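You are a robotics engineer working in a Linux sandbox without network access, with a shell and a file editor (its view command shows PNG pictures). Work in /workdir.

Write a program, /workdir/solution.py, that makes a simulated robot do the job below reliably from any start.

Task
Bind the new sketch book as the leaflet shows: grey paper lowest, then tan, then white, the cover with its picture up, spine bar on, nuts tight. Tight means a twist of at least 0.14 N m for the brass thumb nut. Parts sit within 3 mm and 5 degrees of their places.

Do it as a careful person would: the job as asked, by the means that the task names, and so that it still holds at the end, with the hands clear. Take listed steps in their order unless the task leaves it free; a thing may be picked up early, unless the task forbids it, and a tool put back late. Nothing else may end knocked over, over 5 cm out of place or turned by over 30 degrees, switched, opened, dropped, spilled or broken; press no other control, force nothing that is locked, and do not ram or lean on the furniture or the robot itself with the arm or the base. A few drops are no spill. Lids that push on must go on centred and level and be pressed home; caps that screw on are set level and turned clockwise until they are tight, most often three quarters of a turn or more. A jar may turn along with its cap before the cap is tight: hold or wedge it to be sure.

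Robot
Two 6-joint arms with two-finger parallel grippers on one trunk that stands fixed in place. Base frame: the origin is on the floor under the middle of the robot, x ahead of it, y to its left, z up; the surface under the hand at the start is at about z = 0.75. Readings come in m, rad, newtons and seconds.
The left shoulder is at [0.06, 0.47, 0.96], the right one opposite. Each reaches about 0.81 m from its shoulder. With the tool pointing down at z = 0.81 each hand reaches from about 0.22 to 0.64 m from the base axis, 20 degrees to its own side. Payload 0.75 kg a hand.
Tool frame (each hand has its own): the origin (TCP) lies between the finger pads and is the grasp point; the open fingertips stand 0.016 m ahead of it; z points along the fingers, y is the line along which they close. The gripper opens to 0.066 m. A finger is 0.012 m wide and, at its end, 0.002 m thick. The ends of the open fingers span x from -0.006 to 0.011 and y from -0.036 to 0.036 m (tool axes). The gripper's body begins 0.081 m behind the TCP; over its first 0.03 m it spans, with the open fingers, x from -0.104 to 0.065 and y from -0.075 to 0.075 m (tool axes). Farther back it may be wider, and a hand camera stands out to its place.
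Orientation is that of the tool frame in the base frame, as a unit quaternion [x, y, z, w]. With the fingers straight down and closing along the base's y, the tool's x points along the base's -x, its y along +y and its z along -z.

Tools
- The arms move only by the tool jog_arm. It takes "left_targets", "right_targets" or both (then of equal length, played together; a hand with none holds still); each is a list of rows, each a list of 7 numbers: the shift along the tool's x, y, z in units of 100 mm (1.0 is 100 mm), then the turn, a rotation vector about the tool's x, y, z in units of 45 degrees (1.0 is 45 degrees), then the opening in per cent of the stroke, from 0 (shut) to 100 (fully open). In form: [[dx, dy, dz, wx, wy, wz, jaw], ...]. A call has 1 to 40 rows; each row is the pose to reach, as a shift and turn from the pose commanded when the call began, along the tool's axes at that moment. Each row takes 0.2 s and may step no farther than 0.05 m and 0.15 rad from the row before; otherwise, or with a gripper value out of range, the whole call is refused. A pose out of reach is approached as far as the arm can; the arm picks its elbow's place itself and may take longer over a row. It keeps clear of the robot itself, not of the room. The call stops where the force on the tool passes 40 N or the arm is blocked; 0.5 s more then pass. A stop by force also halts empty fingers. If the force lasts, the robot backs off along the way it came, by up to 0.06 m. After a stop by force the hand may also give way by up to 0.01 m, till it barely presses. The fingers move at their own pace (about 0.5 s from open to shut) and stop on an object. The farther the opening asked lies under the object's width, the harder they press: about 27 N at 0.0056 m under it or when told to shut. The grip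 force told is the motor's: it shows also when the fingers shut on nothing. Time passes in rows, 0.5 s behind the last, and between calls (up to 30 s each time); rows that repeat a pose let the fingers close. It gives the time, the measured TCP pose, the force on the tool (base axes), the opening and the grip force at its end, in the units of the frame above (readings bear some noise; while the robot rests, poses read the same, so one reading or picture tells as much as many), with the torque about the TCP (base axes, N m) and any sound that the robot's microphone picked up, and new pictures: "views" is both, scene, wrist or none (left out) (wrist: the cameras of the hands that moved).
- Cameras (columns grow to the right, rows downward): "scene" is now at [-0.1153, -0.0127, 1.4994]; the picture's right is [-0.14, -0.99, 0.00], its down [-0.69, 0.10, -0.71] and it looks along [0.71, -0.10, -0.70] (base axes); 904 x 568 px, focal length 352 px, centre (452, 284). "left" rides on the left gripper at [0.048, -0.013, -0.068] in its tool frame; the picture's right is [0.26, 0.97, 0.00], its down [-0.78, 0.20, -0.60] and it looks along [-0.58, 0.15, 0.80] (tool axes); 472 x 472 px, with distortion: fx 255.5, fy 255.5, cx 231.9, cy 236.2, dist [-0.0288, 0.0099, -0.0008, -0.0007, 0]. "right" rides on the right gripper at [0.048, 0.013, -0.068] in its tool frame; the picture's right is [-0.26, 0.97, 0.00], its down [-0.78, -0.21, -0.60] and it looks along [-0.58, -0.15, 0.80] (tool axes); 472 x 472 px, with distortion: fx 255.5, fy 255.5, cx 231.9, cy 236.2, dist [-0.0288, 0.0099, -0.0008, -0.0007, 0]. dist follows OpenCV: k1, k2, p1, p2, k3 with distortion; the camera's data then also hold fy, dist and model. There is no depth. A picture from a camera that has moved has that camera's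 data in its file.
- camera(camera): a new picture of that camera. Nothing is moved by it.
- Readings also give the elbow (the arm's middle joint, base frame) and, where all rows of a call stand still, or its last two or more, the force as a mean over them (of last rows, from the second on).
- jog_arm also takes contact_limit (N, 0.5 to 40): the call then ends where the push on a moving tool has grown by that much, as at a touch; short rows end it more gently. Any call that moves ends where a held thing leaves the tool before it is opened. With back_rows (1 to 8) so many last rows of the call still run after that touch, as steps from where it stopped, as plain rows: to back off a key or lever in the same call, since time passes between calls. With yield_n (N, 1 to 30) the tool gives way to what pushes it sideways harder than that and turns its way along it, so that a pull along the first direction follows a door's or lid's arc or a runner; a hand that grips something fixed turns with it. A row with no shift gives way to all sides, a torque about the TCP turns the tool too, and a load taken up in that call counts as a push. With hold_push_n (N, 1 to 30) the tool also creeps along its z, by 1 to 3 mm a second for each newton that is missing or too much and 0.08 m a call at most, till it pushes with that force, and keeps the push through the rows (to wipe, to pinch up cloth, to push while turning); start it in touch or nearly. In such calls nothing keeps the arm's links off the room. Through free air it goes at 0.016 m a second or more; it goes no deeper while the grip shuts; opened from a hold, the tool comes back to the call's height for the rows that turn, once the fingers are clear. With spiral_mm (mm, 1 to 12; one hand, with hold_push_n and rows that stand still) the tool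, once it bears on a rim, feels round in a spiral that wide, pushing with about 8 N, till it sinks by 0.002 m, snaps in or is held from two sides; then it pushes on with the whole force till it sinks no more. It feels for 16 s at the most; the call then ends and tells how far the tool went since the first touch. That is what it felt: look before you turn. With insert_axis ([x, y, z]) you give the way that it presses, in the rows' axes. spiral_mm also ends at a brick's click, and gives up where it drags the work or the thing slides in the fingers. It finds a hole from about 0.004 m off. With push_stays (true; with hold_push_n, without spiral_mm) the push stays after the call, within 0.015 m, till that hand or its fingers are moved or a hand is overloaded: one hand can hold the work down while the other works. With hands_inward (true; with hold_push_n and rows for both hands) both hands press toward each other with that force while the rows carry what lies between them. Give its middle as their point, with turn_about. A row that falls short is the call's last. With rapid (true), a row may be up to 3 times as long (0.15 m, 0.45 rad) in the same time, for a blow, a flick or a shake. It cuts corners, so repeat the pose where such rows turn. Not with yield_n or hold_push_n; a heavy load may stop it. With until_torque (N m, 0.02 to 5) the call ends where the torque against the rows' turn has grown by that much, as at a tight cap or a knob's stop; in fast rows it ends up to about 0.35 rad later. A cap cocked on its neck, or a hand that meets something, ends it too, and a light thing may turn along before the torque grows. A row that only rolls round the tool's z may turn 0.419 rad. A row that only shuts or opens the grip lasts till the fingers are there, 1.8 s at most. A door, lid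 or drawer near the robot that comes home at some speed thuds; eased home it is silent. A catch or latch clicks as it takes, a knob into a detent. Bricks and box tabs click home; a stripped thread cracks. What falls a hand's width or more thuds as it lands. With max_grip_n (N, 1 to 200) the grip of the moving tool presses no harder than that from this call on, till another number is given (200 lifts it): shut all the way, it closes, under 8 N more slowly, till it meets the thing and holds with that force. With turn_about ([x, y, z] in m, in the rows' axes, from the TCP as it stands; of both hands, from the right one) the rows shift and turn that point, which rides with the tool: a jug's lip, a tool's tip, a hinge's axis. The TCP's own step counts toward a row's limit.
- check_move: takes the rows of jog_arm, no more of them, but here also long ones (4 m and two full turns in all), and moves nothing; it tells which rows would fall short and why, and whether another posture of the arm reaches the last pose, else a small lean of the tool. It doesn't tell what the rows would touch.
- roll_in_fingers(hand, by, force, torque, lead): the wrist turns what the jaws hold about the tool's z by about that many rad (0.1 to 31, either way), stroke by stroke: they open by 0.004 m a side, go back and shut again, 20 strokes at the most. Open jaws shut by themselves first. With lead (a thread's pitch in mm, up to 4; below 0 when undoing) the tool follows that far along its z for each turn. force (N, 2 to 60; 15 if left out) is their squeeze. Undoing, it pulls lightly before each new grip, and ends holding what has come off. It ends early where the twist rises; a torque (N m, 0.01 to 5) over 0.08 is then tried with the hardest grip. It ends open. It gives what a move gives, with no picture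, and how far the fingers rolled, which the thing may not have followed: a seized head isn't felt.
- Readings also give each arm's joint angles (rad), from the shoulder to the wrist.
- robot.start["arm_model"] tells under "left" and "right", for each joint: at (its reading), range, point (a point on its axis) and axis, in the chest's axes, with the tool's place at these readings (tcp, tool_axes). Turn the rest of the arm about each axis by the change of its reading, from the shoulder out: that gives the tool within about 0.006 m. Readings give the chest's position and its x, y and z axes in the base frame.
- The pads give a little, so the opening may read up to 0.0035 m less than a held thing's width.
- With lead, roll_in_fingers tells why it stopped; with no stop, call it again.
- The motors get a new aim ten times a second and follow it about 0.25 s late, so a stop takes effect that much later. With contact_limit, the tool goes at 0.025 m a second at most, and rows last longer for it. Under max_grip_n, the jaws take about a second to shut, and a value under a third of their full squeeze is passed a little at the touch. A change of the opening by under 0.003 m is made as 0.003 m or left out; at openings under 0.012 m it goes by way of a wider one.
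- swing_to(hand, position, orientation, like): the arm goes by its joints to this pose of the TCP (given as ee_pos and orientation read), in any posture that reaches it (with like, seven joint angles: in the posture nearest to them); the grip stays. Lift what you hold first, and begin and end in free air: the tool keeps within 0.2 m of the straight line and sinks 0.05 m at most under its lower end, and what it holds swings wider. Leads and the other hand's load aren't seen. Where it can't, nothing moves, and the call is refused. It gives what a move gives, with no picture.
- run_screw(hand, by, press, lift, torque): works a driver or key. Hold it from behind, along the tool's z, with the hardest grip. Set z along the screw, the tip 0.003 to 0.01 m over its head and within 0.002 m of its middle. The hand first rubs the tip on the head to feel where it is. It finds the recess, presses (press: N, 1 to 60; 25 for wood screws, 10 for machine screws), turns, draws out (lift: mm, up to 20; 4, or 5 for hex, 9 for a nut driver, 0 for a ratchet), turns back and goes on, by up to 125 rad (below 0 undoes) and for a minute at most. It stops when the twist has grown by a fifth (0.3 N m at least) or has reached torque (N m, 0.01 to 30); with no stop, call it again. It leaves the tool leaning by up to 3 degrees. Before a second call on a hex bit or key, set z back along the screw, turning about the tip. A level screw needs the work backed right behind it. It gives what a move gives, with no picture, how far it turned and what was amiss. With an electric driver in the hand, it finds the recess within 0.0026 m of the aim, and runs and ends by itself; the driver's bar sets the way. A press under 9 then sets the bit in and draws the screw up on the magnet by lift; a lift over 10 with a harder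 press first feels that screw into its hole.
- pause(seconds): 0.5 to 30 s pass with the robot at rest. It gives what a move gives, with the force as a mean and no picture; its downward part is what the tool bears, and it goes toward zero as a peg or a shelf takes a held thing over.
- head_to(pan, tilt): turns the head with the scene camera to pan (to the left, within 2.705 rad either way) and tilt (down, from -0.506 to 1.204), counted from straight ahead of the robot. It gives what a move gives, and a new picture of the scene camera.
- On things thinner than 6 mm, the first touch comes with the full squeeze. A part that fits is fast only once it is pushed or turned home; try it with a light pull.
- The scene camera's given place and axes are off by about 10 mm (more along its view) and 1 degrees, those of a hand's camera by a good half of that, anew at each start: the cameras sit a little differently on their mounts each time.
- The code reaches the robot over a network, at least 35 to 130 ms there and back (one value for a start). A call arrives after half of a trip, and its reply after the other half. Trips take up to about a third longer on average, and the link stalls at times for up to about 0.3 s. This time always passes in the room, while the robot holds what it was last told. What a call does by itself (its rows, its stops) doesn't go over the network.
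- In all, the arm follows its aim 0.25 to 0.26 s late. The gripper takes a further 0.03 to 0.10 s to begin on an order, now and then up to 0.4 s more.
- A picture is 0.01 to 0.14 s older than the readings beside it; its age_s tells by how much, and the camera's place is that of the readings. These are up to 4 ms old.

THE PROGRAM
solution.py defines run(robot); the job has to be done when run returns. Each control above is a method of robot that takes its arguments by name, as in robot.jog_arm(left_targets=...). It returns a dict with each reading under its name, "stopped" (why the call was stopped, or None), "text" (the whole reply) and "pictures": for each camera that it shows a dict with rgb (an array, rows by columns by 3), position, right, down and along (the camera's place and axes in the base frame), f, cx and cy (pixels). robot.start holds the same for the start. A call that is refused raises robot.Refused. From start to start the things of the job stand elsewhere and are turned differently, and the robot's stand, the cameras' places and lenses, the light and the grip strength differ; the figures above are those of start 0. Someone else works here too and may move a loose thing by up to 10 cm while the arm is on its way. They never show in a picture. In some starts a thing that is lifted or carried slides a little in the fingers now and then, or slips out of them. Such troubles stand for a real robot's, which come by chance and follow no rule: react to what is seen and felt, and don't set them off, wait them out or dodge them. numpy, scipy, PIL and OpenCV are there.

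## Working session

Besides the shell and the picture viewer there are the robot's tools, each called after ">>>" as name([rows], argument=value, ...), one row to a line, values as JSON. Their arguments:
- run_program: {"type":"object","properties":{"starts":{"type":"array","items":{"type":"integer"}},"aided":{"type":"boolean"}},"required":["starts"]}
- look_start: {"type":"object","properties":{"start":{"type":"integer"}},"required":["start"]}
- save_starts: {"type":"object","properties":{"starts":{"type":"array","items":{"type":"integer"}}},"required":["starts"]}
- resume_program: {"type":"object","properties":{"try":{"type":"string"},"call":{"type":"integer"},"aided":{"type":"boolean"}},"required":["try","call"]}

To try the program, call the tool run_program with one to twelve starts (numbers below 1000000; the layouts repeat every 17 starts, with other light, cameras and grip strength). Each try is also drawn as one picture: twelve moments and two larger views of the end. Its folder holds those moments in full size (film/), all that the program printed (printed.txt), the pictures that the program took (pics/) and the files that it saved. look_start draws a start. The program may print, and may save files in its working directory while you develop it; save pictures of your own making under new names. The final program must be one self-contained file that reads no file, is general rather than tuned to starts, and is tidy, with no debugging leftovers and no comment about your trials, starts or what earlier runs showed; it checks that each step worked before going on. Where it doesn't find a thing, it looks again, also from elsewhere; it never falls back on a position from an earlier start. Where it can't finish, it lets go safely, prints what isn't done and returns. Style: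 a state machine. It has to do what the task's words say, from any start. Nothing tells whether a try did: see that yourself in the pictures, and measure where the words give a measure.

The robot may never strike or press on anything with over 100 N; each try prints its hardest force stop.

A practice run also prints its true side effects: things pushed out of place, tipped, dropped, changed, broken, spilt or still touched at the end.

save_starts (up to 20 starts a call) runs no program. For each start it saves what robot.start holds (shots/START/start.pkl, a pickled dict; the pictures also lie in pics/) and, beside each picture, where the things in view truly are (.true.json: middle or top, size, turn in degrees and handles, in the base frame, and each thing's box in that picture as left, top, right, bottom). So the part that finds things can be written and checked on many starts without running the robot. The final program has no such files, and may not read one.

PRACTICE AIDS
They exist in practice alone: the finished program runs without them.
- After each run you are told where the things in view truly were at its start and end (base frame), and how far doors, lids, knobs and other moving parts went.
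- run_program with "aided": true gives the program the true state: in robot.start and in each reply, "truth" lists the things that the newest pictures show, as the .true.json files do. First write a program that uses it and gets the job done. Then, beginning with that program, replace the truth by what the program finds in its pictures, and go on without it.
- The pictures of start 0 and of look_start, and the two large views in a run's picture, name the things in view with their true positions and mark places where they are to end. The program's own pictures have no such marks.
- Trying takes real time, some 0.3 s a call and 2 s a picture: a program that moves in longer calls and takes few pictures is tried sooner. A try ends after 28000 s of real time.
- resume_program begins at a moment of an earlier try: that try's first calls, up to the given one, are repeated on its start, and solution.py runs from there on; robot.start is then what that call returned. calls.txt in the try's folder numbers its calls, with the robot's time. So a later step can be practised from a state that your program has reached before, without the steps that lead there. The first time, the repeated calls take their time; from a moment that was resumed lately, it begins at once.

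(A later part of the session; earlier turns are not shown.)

```bash
cd /workdir; ls runs | tail -15; ls runs/107_start133 runs/107_start133/film; cat runs/107_start133/printed.txt | cut -c1-200 | head -60; wc -l src/*.py
```

```text
105_start83
106_start63
107_start129
107_start130
107_start131
107_start132
107_start133
107_start134
107_start135
107_start136
107_start137
107_start138
107_start139
107_start140
reg
runs/107_start133:
calls.txt
film
film.png
pics
printed.txt
solution.py

runs/107_start133/film:
00_0s.png
01_38s.png
02_111s.png
03_181s.png
04_289s.png
05_446s.png
06_627s.png
07_779s.png
08_988s.png
09_1241s.png
10_1727s.png
11_1975s.png
take_nut: the left arm was stopped: stopped in row 4 (left hand): the force on the tool passed its limit at 42 N (the readings are from after the stop) (hand on the robot's body); the commanded pose i
rake_nut: the hand has no room to take a nut
right_nut: the left arm was stopped: stopped in row 6 (left hand): the held thing left the tool; the commanded pose is now the measured one
right_nut: the left arm was stopped: stopped in row 6 (left hand): the held thing left the tool; the commanded pose is now the measured one
rake_nut: the hand has no room to take a nut
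rake_nut: the hand has no room to take a nut
rake_nut: the hand has no room to take a nut
rake_nut: the hand has no room to take a nut
rake_nut: the hand has no room to take a nut
rake_nut: the hand has no room to take a nut
rake_nut: the hand has no room to take a nut
rake_nut: the hand has no room to take a nut
rake_nut: the hand has no room to take a nut
rake_nut: the hand has no room to take a nut
rake_nut: the hand has no room to take a nut
rake_nut: the hand has no room to take a nut
rake_nut: the hand has no room to take a nut
rake_nut: the hand has no room to take a nut
rake_nut: the hand has no room to take a nut
rake_nut: the hand has no room to take a nut
rake_nut: the hand has no room to take a nut
rake_nut: the hand has no room to take a nut
rake_nut: the hand has no room to take a nut
rake_nut: the hand has no room to take a nut
rake_nut: the hand has no room to take a nut
rake_nut: the hand has no room to take a nut
Not done: 2 of the nuts aren't tight.
    99 src/a_geo.py
   296 src/c_vision.py
   155 src/d_model.py
   423 src/e_hand.py
   204 src/f_search.py
   126 src/g_bench.py
   961 src/h_job.py
  2264 total
```

```bash
cd /workdir; cat src/h_job.py | sed -n 1,330p
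```

```text
# ------------------------------------------------------------------ the job

TABLE_HEIGHT = 0.75
TRAVEL_X, TRAVEL_Z = 0.08, 0.11
HEAD_POSES = ((0.0, 0.9), (-0.15, 0.8), (0.15, 1.0))
WATCH = shifted(0.005, 0.085, 0.14) @ turned(Z, -90) @ turned(Y, -15) @ DOWN       # the left hand over the posts
SIDE_VIEW = shifted(-0.002, 0.155, 0.085) @ turned(Z, -90) @ turned(Y, -20) @ DOWN
LOOKOUTS = ((-0.13, 0.20, 0.22, 0), (0, 0.22, 0.22, 0), (-0.02, 0.11, 0.15, -40), (-0.08, 0.36, 0.22, 0),
            (-0.12, 0.06, 0.22, -60), (0.08, 0.32, 0.20, -20), (0.06, 0.10, 0.17, -70), (-0.05, 0.30, 0.25, 90))
CLEARINGS = ((-0.09, 0.24), (-0.08, 0.17), (-0.02, 0.255), (0.06, 0.24))
PLATE_LOOKOUTS = ((-0.13, -0.14, 0), (-0.14, -0.20, 50), (-0.15, -0.10, 25), (-0.14, -0.27, 0), (-0.12, -0.03, 40))
# About where the middle of a plate lands that slips out of the fingers.
FALLS = (shifted(-0.07, -0.13, 0.035) @ turned(Y, -12), shifted(-0.07, -0.15, 0.07) @ turned(X, -35),
         shifted(-0.05, -0.25, 0.035), shifted(-0.06, -0.02, 0.04),
         *(shifted(-0.02, y, 0.095) @ turned(X, -90) for y in (-0.13, -0.165)))
ASIDE = shifted(-0.1, 0.38, 0.25) @ DOWN      # the left hand out of the way, and the room that it takes there
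LEFT_ROOM = [block((-0.5, 0.1), (0.27, 0.6), (0.2, 1), DARK)]
OVER_BOOK = shifted(z=0.11) @ turned(X, -40)      # a plate on its way to the posts
FINGERTIPS = shifted(-0.0043, 0, -0.016)      # the tool's pose from the middle of its fingertips
# A plate goes onto the posts tilted about x and y, which keeps the gripper off the board and the arm off the robot.
THREAD_TILTS = ((-10, 0), (-11, 1), (-12, 2), (-14, 2))
LIFT = 0.265                      # takes a plate over its neighbours even if it has slid down in the fingers
NUT_OPENING, STROKE_OPENING, BAR_OPENING = 0.034, 0.030, 0.042
NUT_WIDTH, THREAD_PITCH, GRIP_Z, HOVER = 0.0198, 0.0008, 0.0588, 0.022
SLOPE_ON_WALL = 0.05              # of a book whose spine lies on the jig's end wall
BOOK_PLAY = 0.0025                # how far the book may slide out of its jig before it is drawn back
STAY, PRESS = (0.5, 0.8), (1.15, 1.3)    # for Hand.lean_down
LONG_STROKE, HARD_STROKE = 5.4, 1.8      # rad
TIGHT_TWIST, FULL_TWIST = 0.17, 0.25     # readings, which include some 0.03 N m of the wrist's friction
MOST_STATES, MOST_TROUBLES, MOST_STROKES = 400, 25, 16


def posture_for(hold):
    """The right arm's posture with a plate that it holds from the side or by its free end."""
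    return WRIST_UP if hold[0, 2] > 0.6 else WRIST_DOWN


class Job(Bench):
    """The state machine. Each state is a method that returns the next one, or raises Trouble."""

    def __init__(self, robot):
        super().__init__()
        self.link = Link(robot)
        self.left, self.right = Hand(self.link, "left"), Hand(self.link, "right")
        self.surveyed = False
        self.held = None           # the tool's pose in the frame of what it holds
        self.loose = None          # the pose of the thing that is to be picked up
        self.strokes = Counter()   # post -> hard strokes made on its nut
        self.troubles = 0

    @property
    def carrier(self):
        """The hand whose turn it is."""
        return self.right if self.part in PLATES else self.left

    @property
    def change(self):
        """From -1 to 1 and different after each trouble, so that no try is repeated exactly."""
        return math.sin(2 * self.troubles)

    @property
    def slid(self):
        """Whether a plate is held so far off its place that the gripper's motor could meet those in the rack."""
        return self.part in PLATES and (norm((self.held - self.part.hold)[:2, 3]) > 0.018
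                                        or lean(inv(self.part.hold) @ self.held) > 20)

    def run(self):
        state = self.find_board
        for count in itertools.count():
            say('==', state.__name__); save_state(self, state.__name__)
            try:
                state = state()
            except Trouble as trouble:
                print(f"{state.__name__}: {trouble}")
                say('TROUBLE', trouble)
                self.troubles += 1
                state = self.recover
            if state is None or debug_stop(state):
                return
            if count > MOST_STATES or self.troubles > MOST_TROUBLES:
                state = self.give_up

    # ---- the left hand's ways

    def travel(self, T, opening=0):
        """Takes the left hand to T. It turns and changes its opening where it is clear of the book and the leaflet."""
        hand = self.left
        up, over = (shifted(z=max(0, TRAVEL_Z - U[2, 3])) @ U for U in (hand.tool, T))
        start, end = (shifted(min(0, TRAVEL_X - U[0, 3])) @ U for U in (up, over))
        if norm(start - hand.tool) > 0.01:
            hand.withdraw(up, start, step=0.025)
        hand.opening = opening
        hand.swing(end)
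        if norm(end - T) > 0:
            hand.move(over, T, step=0.025)

    def watch_from(self, T):
        """Takes the open left hand to T, unless it is there."""
        if norm(to_twist(inv(self.left.tool) @ T)) > 0.02:
            self.travel(T, STROKE)
            self.left.settle(T, 0.003)

    def lookouts(self):
        """Pictures of the board from one place after another."""
        for x, y, z, way in LOOKOUTS:
            self.travel(self.left.within_reach(shifted(x, y, z) @ turned(Z, way) @ DOWN), STROKE)
            yield self.bearings(self.left, 2000)

    def choose(self, options, width, but=None, onward=()):
        """The cheapest of (cost, pose) options where the left hand has room, also on its way there and on; or None."""
        hand, obstacles = self.left, self.obstacles(but)
        for _, wanted in sorted(options, key=lambda option: option[0]):
            if hand.stretch(wanted) < REACH:
                T = self.off_ground(wanted, width)
                way = (T, T @ shifted(z=-0.035), shifted(z=0.035) @ T, *(shift @ T for shift in onward))
                if norm(T - wanted) < 0.006 and all(hand.fits(U, obstacles, width) for U in way):
                    return T
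        return None

    def nudge(self, start, steps, but=None):
        """Moves the left hand's shut fingertips from a point by some shifts, flat side first. False without room."""
        hand, way = self.left, steps[-1]
        poses = (pose(start) @ turned(Z, hand.outwards(start) + turn) @ turned(Y, -pitch)
                 @ turned(Z, roll) @ DOWN @ FINGERTIPS
                 for pitch in range(0, 51, 5) for turn in range(-60, 61, 10) for roll in range(-160, 181, 20))
        options = ((lean(T @ DOWN) - 30 * abs(T[:2, 1] @ unit(way[:2])), T) for T in poses)
        T = self.choose(options, 0, but, [shifted(*s * way[:2]) for s in (0.3, 0.6, 1)])
        if T is None:
            return False
        self.travel(T @ shifted(z=-0.03))
        self.bearings(hand, 1000)
        hand.move(T, step=0.01)
        hand.settle(T, 0.0015)
        hand.move(*(pose(step) @ T for step in steps), step=0.004)
        hand.withdraw(hand.tool @ shifted(z=-0.03))
        return True

    # ---- states: getting to know the place

    def find_board(self):
        self.surveyed = False
        for hand, side in ((self.left, 1), (self.right, -1)):
            hand.start_afresh()
            hand.withdraw(shifted(z=max(0, 1.06 - hand.tool[2, 3])) @ hand.tool, step=0.035)
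            hand.opening = STROKE
            hand.go([hand.solve(shifted(0.32, 0.58 * side, 1.06) @ DOWN)])
        pan, tilt = HEAD_POSES[self.troubles % len(HEAD_POSES)]
        self.link.call("head_to", pan=pan, tilt=tilt)
        view = self.link.view("scene")
        guess = shifted(0.475, 0, TABLE_HEIGHT - TABLE_Z)
        fit = find(view, BOARD + self.stack[-1:], placed(guess, SURROUNDINGS + self.stack[:-1]), guess,
                   spread([0.05, 0.07, 0.01], [1, 1, 4]), 8000, 3)
        if fit.share < 0.45:
            raise Trouble("the board with the jig isn't found")
        eye = view.pose[:3, 3]
        middle = eye + rot(np.cross(fit.place[:3, 2], Z)) @ (fit.place[:3, 3] - eye)
        for hand in (self.left, self.right):
            hand.board = level(pose(middle, fit.place[:3, :3]), TABLE_HEIGHT - TABLE_Z)
            if not hand.learn_seat(hand.look(), [block((-2, 2), (-2, 2), (-0.1, TABLE_Z), TABLE.colour)]):
                raise Trouble(f"the {hand.side} camera doesn't see its fingers")
        return self.survey

    def survey(self):
        """Lets each hand learn its errors from several pictures of the board."""
        rounds = {self.right: (shifted(-0.14, -0.14, 0.28) @ turned(Y, -15),
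                               shifted(-0.12, -0.12, 0.28) @ turned(Z, 50) @ turned(Y, -10),
                               shifted(-0.14, -0.27, 0.28)),
                  self.left: (shifted(-0.13, 0.20, 0.22), shifted(0, 0.22, 0.22),
                              shifted(-0.02, 0.11, 0.15) @ turned(Z, -40))}
        for hand, poses in rounds.items():
            seen = 0
            for T in poses:
                hand.move(hand.within_reach(T @ DOWN))
                self.bearings(hand, 4000)
                seen += not hand.lost
            if seen < 2:
                raise Trouble(f"the {hand.side} camera doesn't find the board")
        return self.study_rack if len(self.rack) == len(PLATES) else self.take_up

    def study_rack(self):
        hand = self.right
        for x, y, z in ((-0.14, -0.27, 0.28), (-0.17, -0.29, 0.25), (-0.17, -0.24, 0.25)):
            hand.move(hand.within_reach(shifted(x, y, z) @ DOWN))
            rack = read_rack(self.bearings(hand, 4000), BOARD + SURROUNDINGS)
            if rack:
                self.rack = rack
                return self.take_up
        raise Trouble("the papers and the cover aren't told apart in the rack")

    def take_up(self):
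        """Takes the work up with empty hands, by what is left to do."""
        self.surveyed = True
        if self.part is None:
            return self.check_posts
        return self.take_plate if self.part.name in self.rack else self.check_part

    # ---- states: the papers and the cover

    def grasp_plate(self, place, offset=np.eye(4)):
        self.right.move(place @ self.part.hold @ offset, step=0.015)
        self.right.settle(place @ self.part.hold @ offset, 0.002)
        self.close_on_plate(place)

    def close_on_plate(self, place):
        hand, part = self.right, self.part
        hand.grip(0)
        say('width', hand.width, self.link.now['right_finger_force'], tw(inv(place @ part.hold) @ hand.tool))
        if not hand.holds(part.size[2]):
            raise Trouble(f"the {part.name} isn't between the fingers")
        self.held = inv(place) @ hand.tool

    def take_plate(self):
        """Grasps the next plate in the rack and draws it out of its slot."""
        hand, part = self.right, self.part
        self.watch_from(WATCH)
        before = self.rack[part.name] @ part.hold @ shifted(z=-0.05)
        above = hand.solve(shifted(z=0.10) @ before, WRIST_UP)
        if above is None:
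            raise Trouble(f"the {part.name} is out of reach")
        hand.opening = 0.030
        hand.go([above])
        hand.move(before)
        hand.settle(before, 0.003)
        view = self.bearings(hand, 2000, landmarks=self.rack_solids())
        for play, samples in ((RACK_PLAY, 600), (spread([0.015, 0.003, 0.004], [2, 2, 2]), 5000)):
            fit = find(view, [part.solid], self.scenery(but=part), self.rack[part.name], play, samples)
            if fit.share > 0.6:
                break
        say('in rack', tw(inv(self.rack[part.name]) @ fit.place), round(fit.share, 2))
        if fit.share < 0.7 and hand.lost:
            raise Trouble("the rack isn't where it was seen")
        if fit.share < 0.4:
            hand.move(shifted(z=0.10) @ before)
            return self.find_plate
        self.grasp_plate(fit.place)
        self.loose = fit.place
        hand.move(shifted(z=0.04) @ self.loose @ part.hold, step=0.01)
        return self.lift_plate

    def lift_plate(self):
        hand, part = self.right, self.part
        hand.move(shifted(z=LIFT) @ self.loose @ part.hold, step=0.025)
        if not hand.holds(part.size[2]):
            raise Trouble(f"the {part.name} has left the fingers")
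        del self.rack[part.name]
        return self.carry_plate

    def retake_cover(self):
        """Takes the cover again where it hangs on the tip of a post, with its near edge in the air."""
        hand, offset = self.right, shifted(z=0.015 - COVER.grip[0]) @ turned(X, 4)
        grasp = self.loose @ COVER.hold @ offset
        before = grasp @ shifted(z=-0.045)
        if not hand.allowed([shifted(z=0.05) @ before, before, grasp]):
            return self.wipe_plate
        hand.opening = 0.015
        hand.move(shifted(z=0.05) @ before, before)
        hand.settle(before, 0.0015)
        self.grasp_plate(self.loose, offset)
        return self.thread_part

    def standing_place(self):
        """For a plate on its edge: in front of the gap between the book and the rack, and in the right arm's plane."""
        further = np.interp(self.right.root(self.right.errors)[1, 3], (-0.49, -0.36), (0, 1))
        foot = np.array([-0.1 + 0.04 * further, -0.175 + 0.03 * further, self.part.size[1] / 2 - self.part.hole_y])
        return pose(foot) @ turned(Z, self.right.outwards(foot)) @ turned(X, -90)

    def route_plate(self, place, posture):
        """Takes the held plate to a place, whatever turning of the wrist that needs."""
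        self.watch_from(ASIDE)
        self.right.route(self.right.solve(place @ self.held, posture), self.scenery() + LEFT_ROOM,
                         apply(inv(self.held), self.part.face()))
        if not self.right.holds(self.part.size[2]):
            raise Trouble(f"the {self.part.name} has left the fingers")

    def regrip_plate(self):
        """Stands the plate on the board, and slides the loose fingers along its edges to their proper place.

        Where the arm's reach asks for it, the plate is set down nearer, or on its far corner.
        """
        hand, part = self.right, self.part
        corner = shifted(*(part.corner + part.size[:2]))
        for nearer, tilt in ((0, 0), (0.02, 0), (0.04, 0), (0, 10), (0, 20), (0, 30)):
            standing = self.standing_place() @ shifted(-nearer)
            place = shifted(z=-0.002) @ standing @ corner @ turned(Z, tilt) @ inv(corner)
            if all(hand.solve(shifted(z=z) @ place @ self.held, WRIST_LEVEL) is not None for z in (0, 0.035)):
                break
        self.route_plate(shifted(z=0.035) @ place, WRIST_LEVEL)
        hand.slide(place @ self.held)
        hand.slide(place @ self.held)
        say('standing', nearer, tilt, tw(inv(place @ self.held) @ hand.tool), hand.angles.round(2), self.link.now['right_wrist_force'])
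        hand.grip(part.size[2] + 0.003)
        if self.held[0, 3] > part.corner[0] + 0.05:
            hand.slide(standing @ part.hold_at(part.corner + 0.012, -45))
        hand.slide(standing @ part.hold)
        hand.slide(standing @ part.hold)
        self.close_on_plate(standing)
        hand.slide(shifted(z=0.06) @ hand.tool)
        return self.raise_plate

    def raise_plate(self):
        self.route_plate(OVER_BOOK, posture_for(self.held))
        self.watch_from(WATCH)
        return self.bring_plate

    def watch_part(self, wide=False):
        """The pose of the held plate or bar as the left hand's camera sees it. It may have slid in the fingers."""
        hand, part = self.carrier, self.part
        if not hand.holds(part.size[1 if part is BAR else 2]):
            raise Trouble(f"the {part.name} has left the fingers")
        guess, fingers = hand.tool @ inv(self.held), placed(hand.tool, Finger.pair(hand.width))
        view = self.bearings(self.left, 600 * (hand is self.left), fingers + [part.solid.at(guess)])
        guess, fingers = hand.tool @ inv(self.held), placed(hand.tool, Finger.pair(hand.width))
        search = functools.partial(find, view, [part.solid], self.scenery(but=part) + fingers)
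        fit = Fit(guess) if wide else search(guess, spread(0.002, 1))
        for pivot, slip, samples in ((self.held, spread([0.012, 0.003, 0.012], [2.5, 8, 2.5]), 12000),
                                     (self.held, spread([0.03, 0.003, 0.03], [2.5, 12, 2.5]), 30000),
                                     (part.solid.place, spread([0.015, 0.015, 0.002], [1.5, 1.5, 25]), 30000)):
            if fit.share < 0.6:
                rough = search(guess, adjoint(pivot) @ slip, samples)
                hole_by_hole = [search(rough.place @ shifted(x), spread(0.003, 1.5)) for x in POST_X]
                fit = max(fit, rough, *hole_by_hole, key=lambda fit: fit.share * fit.count)
                say('in hand', tw(inv(guess) @ fit.place), round(fit.share, 2), ((inv(fit.place) @ hand.tool)[:3, 3] * 1000).round(1))
        if fit.share < 0.5:
            raise Trouble(f"the {part.name} isn't seen in the hand")
        self.held = inv(fit.place) @ hand.tool
        return fit.place

    def carry_plate(self):
        self.right.move(shifted(-0.01, -0.12, LIFT) @ turned(X, -70) @ self.held, OVER_BOOK @ self.held, step=0.025)
        return self.bring_plate
```

```bash
cd /workdir; cat src/h_job.py | sed -n 330,660p
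```

```text
        return self.bring_plate

    def bring_plate(self):
        """Measures the book and the plate over it, and brings the holes near the posts."""
        plate = [self.part.solid.at(OVER_BOOK)]
        self.find_book(self.bearings(self.left, 600, plate, trust_book=False), plate)
        self.watch_part(wide=True)
        if self.slid:
            return self.regrip_plate
        self.right.move(self.book @ shifted(0, 0.05, 0.085) @ turned(X, -15) @ self.held, step=0.015)
        return self.thread_part

    def thread_tilt(self):
        """The least tilt with which the arm can take the held part down the posts and then draw back."""
        if self.part is BAR:
            return np.eye(4)
        for about_x, about_y in THREAD_TILTS:
            tilt = turned(Y, about_y) @ turned(X, about_x)
            lowest = self.on_post(0, TIP_Z - 0.011) @ tilt @ self.held
            if self.right.allowed([lowest, shifted(-0.045) @ lowest]):
                break
        say('tilt', about_x, about_y)
        return tilt

    def thread_part(self):
        """Steers the three holes onto the posts. Where the part stays on their tips, it tries a little to the side."""
        hand, aside, stalls = self.carrier, np.zeros(3), 0
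        tilt, aim = self.thread_tilt(), 0.005
        for _ in range(40):
            holes = (apply(inv(self.book) @ self.watch_part(), np.outer(POST_X, X))
                     - [[x, POST_Y, TIP_Z] for x in POST_X])
            high = holes[:, 2].max()
            say('holes', (holes * 1000).round(1).tolist(), 'aim', round(aim * 1000, 1), 'aside', (aside * 1000).round(1), self.link.now[hand.side + '_wrist_force'])
            if high < -0.005:
                return self.release_bar if self.part is BAR else self.release_plate
            if self.slid:
                raise Trouble(f"the {self.part.name} has slid in the fingers, or the board has moved")
            if aim < -0.003 and high > -0.002:
                stalls += 1
                aside = rot(Z * 2.4 * stalls) @ X * 0.0008 * math.sqrt(stalls // 2)
            miss = norm((holes - aside)[:, :2], axis=1).max()
            if miss < 0.0015 or high < -0.002:
                aim = max(high - 0.005, -0.008)
            else:
                aim = 0.004 if miss > 0.003 else min(max(high, 0.001), 0.003)
            hand.move(self.on_post(0, TIP_Z + aim) @ pose(aside) @ tilt @ self.held, step=0.01)
        raise Trouble(f"the {self.part.name} doesn't go onto the posts")

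    def release_plate(self):
        """Opens as far as the lower finger stays off the stack, and draws the fingers out sideways.

        The cover lies so high that it would tip off a post that way, so the fingers leave it over its free end.
        """
        hand = self.right
        over = (hand.tool @ shifted(z=0.016))[:2, 3] + np.array(COVER.size[:2]) / 2
        hand.grip(np.clip(2 * (hand.tool[2, 3] - self.stack_z - 0.5 * over[0]), 0.018, STROKE), rows=4)
        self.held = None
        out = (shifted(y=-over[1] - 0.025) if self.part is COVER else shifted(x=-over[0] - 0.018)) @ hand.tool
        hand.move(out, step=0.008)
        hand.withdraw(shifted(-0.01, 0, 0.05) @ out, shifted(-0.01, 0, 0.22) @ out @ turned(Z, -45), step=0.035)
        return self.check_part

    def wipe_plate(self):
        """Wipes a plate down into its place that has swivelled onto the jig's rim or sticks on the posts.

        Where the whole book lies on the jig's end wall, a longer wipe draws it off.
        """
        here, there = (apply(T, [0, -0.08, self.part.size[2]]) for T in (self.loose, self.on_post(0, self.stack_z)))
        length = 0.016 if abs(self.loose[2, 1] - SLOPE_ON_WALL) < 0.02 else 0.004
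        self.nudge(here, [np.array([np.clip(3 * (there[0] - here[0]), -0.006, 0.006), -length, -0.007])])
        raise Trouble(f"the {self.part.name} had to be wiped into its place")

    def check_part(self):
        """Looks whether the part lies flat in its place."""
        part = self.part
        for T in (WATCH, SIDE_VIEW, shifted(-0.03, 0, 0.04) @ WATCH):
            self.watch_from(T)
            lying = [part.solid.at(self.on_post(0, self.stack_z))]
            view = self.bearings(self.left, 600 * (part is BAR), lying, trust_book=False)
            self.find_posts(view, lying)
            seat = self.on_post(0, self.stack_z)
            fit = find(view, [part.solid], self.scenery(), seat, spread([0.001, 0.002, 0.004], [2, 2, 1]))
            miss = inv(seat) @ fit.place
            say('seated', tw(miss), round(fit.share, 2))
            if part in PLATES and not shows_colour(view, self.scenery() + lying, part.colour, self.stack[-1].colour):
                continue
            if (fit.share > 0.6 and norm(miss[:2, 3]) < 0.003 and abs(miss[2, 3]) < 0.0025
                    and lean(miss) < 1.3 + (part is BAR)):
                break
            if fit.share > 0.7 and part in PLATES and miss[2, 3] > 0.001:
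                self.loose = fit.place
                return self.retake_cover if part is COVER and (miss @ part.hold)[2, 3] > 0.014 else self.wipe_plate
        else:
            return self.find_bar if part is BAR else self.find_plate
        fit = find(view, [part.solid], self.scenery(), seat, spread([0.0007, 0.0007, 0], [0, 0, 0.7]), 0)
        if part is COVER and not shows_picture(view, fit.place):
            print("The cover's picture isn't up.")
            return self.give_up
        self.stack.append(part.solid.at(inv(self.book) @ fit.place))
        return self.take_plate if self.part in PLATES else self.find_bar if self.part else self.find_nuts

    # ---- states: a plate that has fallen

    def find_plate(self):
        hand, part, views = self.right, self.part, []
        self.watch_from(ASIDE)
        hand.opening, scenery = STROKE, self.scenery(but=part)
        for x, y, way in PLATE_LOOKOUTS:
            T = hand.within_reach(shifted(x, y + 0.01 * self.change, 0.28) @ turned(Z, way) @ DOWN)
            hand.route(hand.solve(T), scenery + LEFT_ROOM)
            views.append(self.bearings(hand, 4000))
            for guess in FALLS if len(views) > 1 else ():
                self.loose = spot_plate(views[-2:], scenery, part, guess)
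                if self.loose is None:
                    continue
                if part is COVER:
                    self.loose = picture_side(views[-2:], self.loose)
                self.rack.pop(part.name, None)
                say('lies', tw(self.loose @ part.solid.place))
                return self.scoop_plate
        raise Trouble(f"the {part.name} isn't found")

    def scoops(self):
        """Grasps of the fallen plate that the right hand has room for, best first: hold, pose, opening and posture.

        The fingers may point down more steeply than the plate lies. It then tilts into line as it is lifted.
        """
        def fits(poses, width, near):
            return all(apply(hand.board @ U, -WRIST * Z)[0] > 0.2 and hand.fits(U, scenery, width, near) for U in poses)

        hand, part, scenery, options = self.right, self.part, self.scenery(), []
        sides = [self.loose] if part is COVER else [self.loose, self.loose @ part.flipped]
        holds = [hold for hold in part.makeshift_holds() if fits([self.standing_place() @ hold], 0.013, WRIST_LEVEL)
                 and fits([shifted(z=z) @ OVER_BOOK @ hold for z in (-0.015, 0)], 0.013, posture_for(hold))]
        for place, hold, pitch in itertools.product(sides, holds, range(0, 46, 5)):
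            T = place @ hold @ shifted(z=0.004) @ turned(X, math.copysign(pitch, place[2, 2])) @ shifted(z=-0.004)
            cost = abs(pitch + 5 * self.change) + 100 * norm((hold - part.hold)[:3, 3])
            options.append((cost, hold, T, 0.014 + 0.028 * math.tan(pitch * DEG)))
        for _, hold, T, opening in sorted(options, key=lambda option: option[0]):
            way = [T, *(shifted(z=z) @ T @ shifted(z=-0.04) for z in (0, 0.04, 0.08)), shifted(z=0.1) @ T]
            for posture in (posture_for(hold), WRIST_UP, WRIST_DOWN):
                near = hand.solve(T, posture)
                if near is not None and fits(way, opening, near):
                    say('scoop', len(holds), (hold[:2, 3] * 1000).round(), round(math.atan2(-hold[0, 2], hold[1, 2]) / DEG), 'pitch', round(math.atan((opening - 0.014) / 0.028) / DEG), near.round(1))
                    yield hold, T, opening, near
                    break

    def scoop_plate(self):
        """Takes the fallen plate by an edge that stands free, and lifts it."""
        hand, part, plate = self.right, self.part, [self.part.solid.at(self.loose)]
        for hold, grasp, hand.opening, near in itertools.islice(self.scoops(), 0, 12, 3):
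            before = grasp @ shifted(z=-0.04)
            hand.route(hand.solve(shifted(z=0.08) @ before, near), self.scenery() + plate + LEFT_ROOM)
            if hand.allowed([before, grasp]):
                break
        else:
            return self.drag_plate
        hand.move(before, step=0.02)
        for back in (0.02, 0):
            self.bearings(hand, 2000, landmarks=plate + self.rack_solids())
            hand.move(grasp @ shifted(z=-back), step=0.01)
        hand.settle(grasp, 0.002)
        hand.grip(0)
        say('width', hand.width)
        lowest = apply(grasp @ inv(hold), part.face())[:, 2].min()
        hand.withdraw(shifted(z=max(0.1, 0.1 - lowest)) @ grasp, step=0.008)
        say('width', hand.width)
        if not hand.holds(part.size[2]):
            raise Trouble(f"the fallen {part.name} isn't between the fingers")
        self.held = hold
        return self.raise_plate

    def drag_plate(self):
        """Tips the fallen plate level by the part of it that is over the book, and draws it further on."""
        points = apply(self.loose, self.part.face())
        middle, nearest = points.mean(0), min(points, key=lambda p: norm(p[:2] - [-0.01, -0.04]))
        tips = nearest + 0.015 * unit(middle - nearest)
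        down = Z * (self.stack_z + self.part.size[2] - 0.003 - tips[2])
        along = np.r_[[-0.035, -0.06] - middle[:2], 0]
        if ground(self.scenery(), tips[:2])[0] > BACK_Z / 2 and self.nudge(tips, [down, down + along]):
            raise Trouble(f"the fallen {self.part.name} had to be drawn onto the book")
        raise Trouble(f"the fallen {self.part.name} can't be taken where it lies")

    # ---- states: the spine bar

    def find_bar(self):
        self.right.go([np.r_[0.2, self.right.angles[1:]]])
        for view in self.lookouts():
            self.spots, self.loose = self.loose_nuts(view), spot_bar(view, self.scenery())
            if self.loose is not None:
                return self.take_bar
        raise Trouble("the spine bar isn't found")

    def take_bar(self):
        hand, options = self.left, []
        for end, pitch in itertools.product((0, 180), range(-35, 30, 5)):
            hold = turned(Y, pitch) @ DOWN @ shifted(-0.004, 0, -0.014)
            if hand.stretch(self.on_post(0, TIP_Z + 0.02) @ hold) < REACH:
                bar = self.loose @ turned(Z, end)
                options.append((abs(pitch + 10 + 10 * self.change) + abs(heading(bar)), bar @ hold))
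        grasp = self.choose(options, BAR_OPENING)
        if grasp is None:
            raise Trouble("the hand has no room to take the spine bar")
        bar = self.loose @ turned(Z, 180 * ((inv(self.loose) @ grasp)[0, 0] > 0))
        hold = inv(bar) @ grasp
        self.travel(grasp @ shifted(z=-0.035), BAR_OPENING)
        for back in (0.012, 0):
            view = self.bearings(hand, 1500, [BAR.solid.at(bar)])
            fit = find(view, [BAR.solid], self.scenery(), bar, spread([0.002, 0.002, 0.001], 1))
            say('bar', tw(bar), tw(fit.place), round(fit.share, 2))
            if fit.share < 0.4:
                raise Trouble("the spine bar isn't where it was seen")
            bar = fit.place
            hand.move(bar @ hold @ shifted(z=-back), step=0.015)
        hand.settle(bar @ hold, 0.0015)
        hand.grip(0)
        say('width', hand.width)
        if not hand.holds(BAR.size[1]):
            raise Trouble("the spine bar isn't between the fingers")
        self.held = inv(bar) @ hand.tool
        return self.carry_bar

    def carry_bar(self):
        self.travel(self.on_post(0, TIP_Z + 0.015) @ self.held)
        self.watch_part(wide=True)
        return self.thread_part

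    def release_bar(self):
        hand = self.left
        hand.move(self.on_post(0, self.stack_z + 0.004) @ self.held, step=0.005)
        hand.grip(BAR_OPENING)
        self.held = None
        hand.withdraw(hand.tool @ shifted(z=-0.05))
        return self.check_part

    # ---- states: fetching a nut

    def find_nuts(self):
        self.spots = []
        for count, view in enumerate(self.lookouts()):
            self.spots += [p for p in self.loose_nuts(view) if all(norm(p - q) > 0.02 for q in self.spots)]
            if len(self.spots) >= len(self.free_posts) and count >= self.troubles % 4:
                break
        say('spots', np.round(self.spots, 3).tolist())
        if not self.spots:
            raise Trouble("no loose nut is found")
        self.spots.sort(key=lambda p: self.left.stretch(pose(p) @ DOWN))
        self.spots.insert(0, self.spots.pop(self.troubles % len(self.spots)))
        return self.study_nut

    def nut_views(self, spot, turn_wanted, earlier):
        """Poses for a close picture of a nut, cheapest where it is in plain sight from a new side."""
        for turn, height, pitch in itertools.product(range(-120, 121, 15), (0.05, 0.07, 0.09), range(0, -41, -10)):
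            T = (pose(spot) @ turned(Z, self.left.outwards(spot) + turn) @ turned(Y, pitch) @ DOWN
                 @ shifted(0.035, 0, -height))
            eye = (T @ self.left.mount)[:3, 3]
            if self.left.stretch(T) < REACH and all(norm(np.cross(unit(eye - spot), unit(other - spot))) > 0.3
                                                    for other in earlier):
                yield abs(turn - turn_wanted) + 1000 * height + 0.5 * abs(pitch) + 800 * self.hidden(spot, eye), T

    def study_nut(self):
        """Looks at the first loose nut from two sides to see how it lies."""
        hand, sights = self.left, []
        for side in (-1, 1):
            spot, earlier = self.spots[0], [view.pose[:3, 3] for view, _ in sights]
            T = self.choose(self.nut_views(spot, 55 * side + 30 * self.change, earlier), STROKE, spot)
            if T is None:
                raise Trouble("the hand has no room to look at a nut")
            self.travel(T, STROKE)
            view = self.bearings(hand, 1500)
            self.spots[0] = min(self.loose_nuts(view), key=lambda p: norm(p - spot), default=spot + 1)
            if norm(self.spots[0] - spot) > 0.025:
                raise Trouble("a nut isn't where it was seen")
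            sights.append((view, self.spots[0]))
        self.loose = resting_nut(sights, self.scenery())
        if self.loose is None:
            raise Trouble("it isn't plain how a nut lies")
        return self.take_nut

    def over_nut(self, nut, tips):
        """The left tool's pose round a nut with its tips at a height, leaning as far as the arm's reach needs."""
        head = apply(nut, [0, 0, 0.002])
        for pitch in range(30):
            T = (pose(head) @ turned(Z, self.left.outwards(head)) @ turned(Y, -pitch) @ DOWN
                 @ shifted(z=head[2] - tips - 0.016 - 0.0001 * pitch))
            if self.left.stretch(T) < REACH:
                break
        return T

    def nut_grasps(self, slants):
        """Grasps of the nut, cheapest where it needs the least turning before it can go on the farthest free post."""
        wanted = -lean(self.over_nut(self.on_post(max(self.free_posts), ON_TIP_Z + HOVER), ON_TIP_Z + HOVER) @ DOWN)
        tilt, head = lean(self.loose), apply(self.loose, [0, 0, 0.002])
        outwards, top = self.left.outwards(head), math.atan2(self.loose[1, 2], self.loose[0, 2]) / DEG
        ways = ([(top, tilt), (top + 180, -tilt)] if 10 < tilt < 170
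                else [(outwards + turn, tilt) for turn in range(-170, 171, 10)])
        for (way, tilt), pitch, slant in itertools.product(ways, range(-40, 39, 2), slants):
            cost = 0.03 * abs((way - outwards - 60 * self.change + 180) % 360 - 180) + 10 * abs(slant)
            if abs(tilt) < 10:
                cost += abs(pitch - wanted) + 10 * (pitch > wanted + 0.5)
            else:
                cost += (2 * max(0, abs(pitch - tilt) - 39) + 0.1 * max(abs(pitch), abs(pitch - tilt))
                         + 3 * (pitch < -20))
            yield cost, (pose(head) @ turned(Z, way) @ turned(Y, pitch) @ turned(X, slant) @ DOWN
                         @ shifted(-0.003, 0, -0.012))

    def sight_nut(self):
        """Corrects the loose nut's pose by a picture. Returns whether it shows there."""
        view = self.bearings(self.left, 1000)
        fit = find_nut(view, self.scenery(), self.loose, samples=300)
        say('nut', tw(inv(self.loose) @ fit.place), round(fit.share, 2), shows_brass(view, fit.place))
        seen = fit.share > (0.3 if shows_brass(view, fit.place) else 0.45)
        if seen:
            self.loose = fit.place
        return seen

    def take_nut(self):
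        """Grasps the nut. With little room the fingers take it aslant, and it is set down in the open first."""
        hand = self.left
        for opening, slants in ((NUT_OPENING, [0]), (NUT_WIDTH + 0.008, range(-24, 25, 8))):
            grasp = self.choose(self.nut_grasps(slants), opening, self.loose[:3, 3])
            if grasp is not None:
                break
        else:
            return self.rake_nut
        self.travel(grasp @ shifted(z=-0.03), opening)
        hold = inv(self.loose) @ grasp
        for back in (0.008, 0):
            if not self.sight_nut() and self.hidden(self.loose[:3, 3], hand.camera[:3, 3]) < 0.3:
                raise Trouble("the nut isn't where it was seen")
            hand.move(self.loose @ hold @ shifted(z=-back), step=0.012)
```

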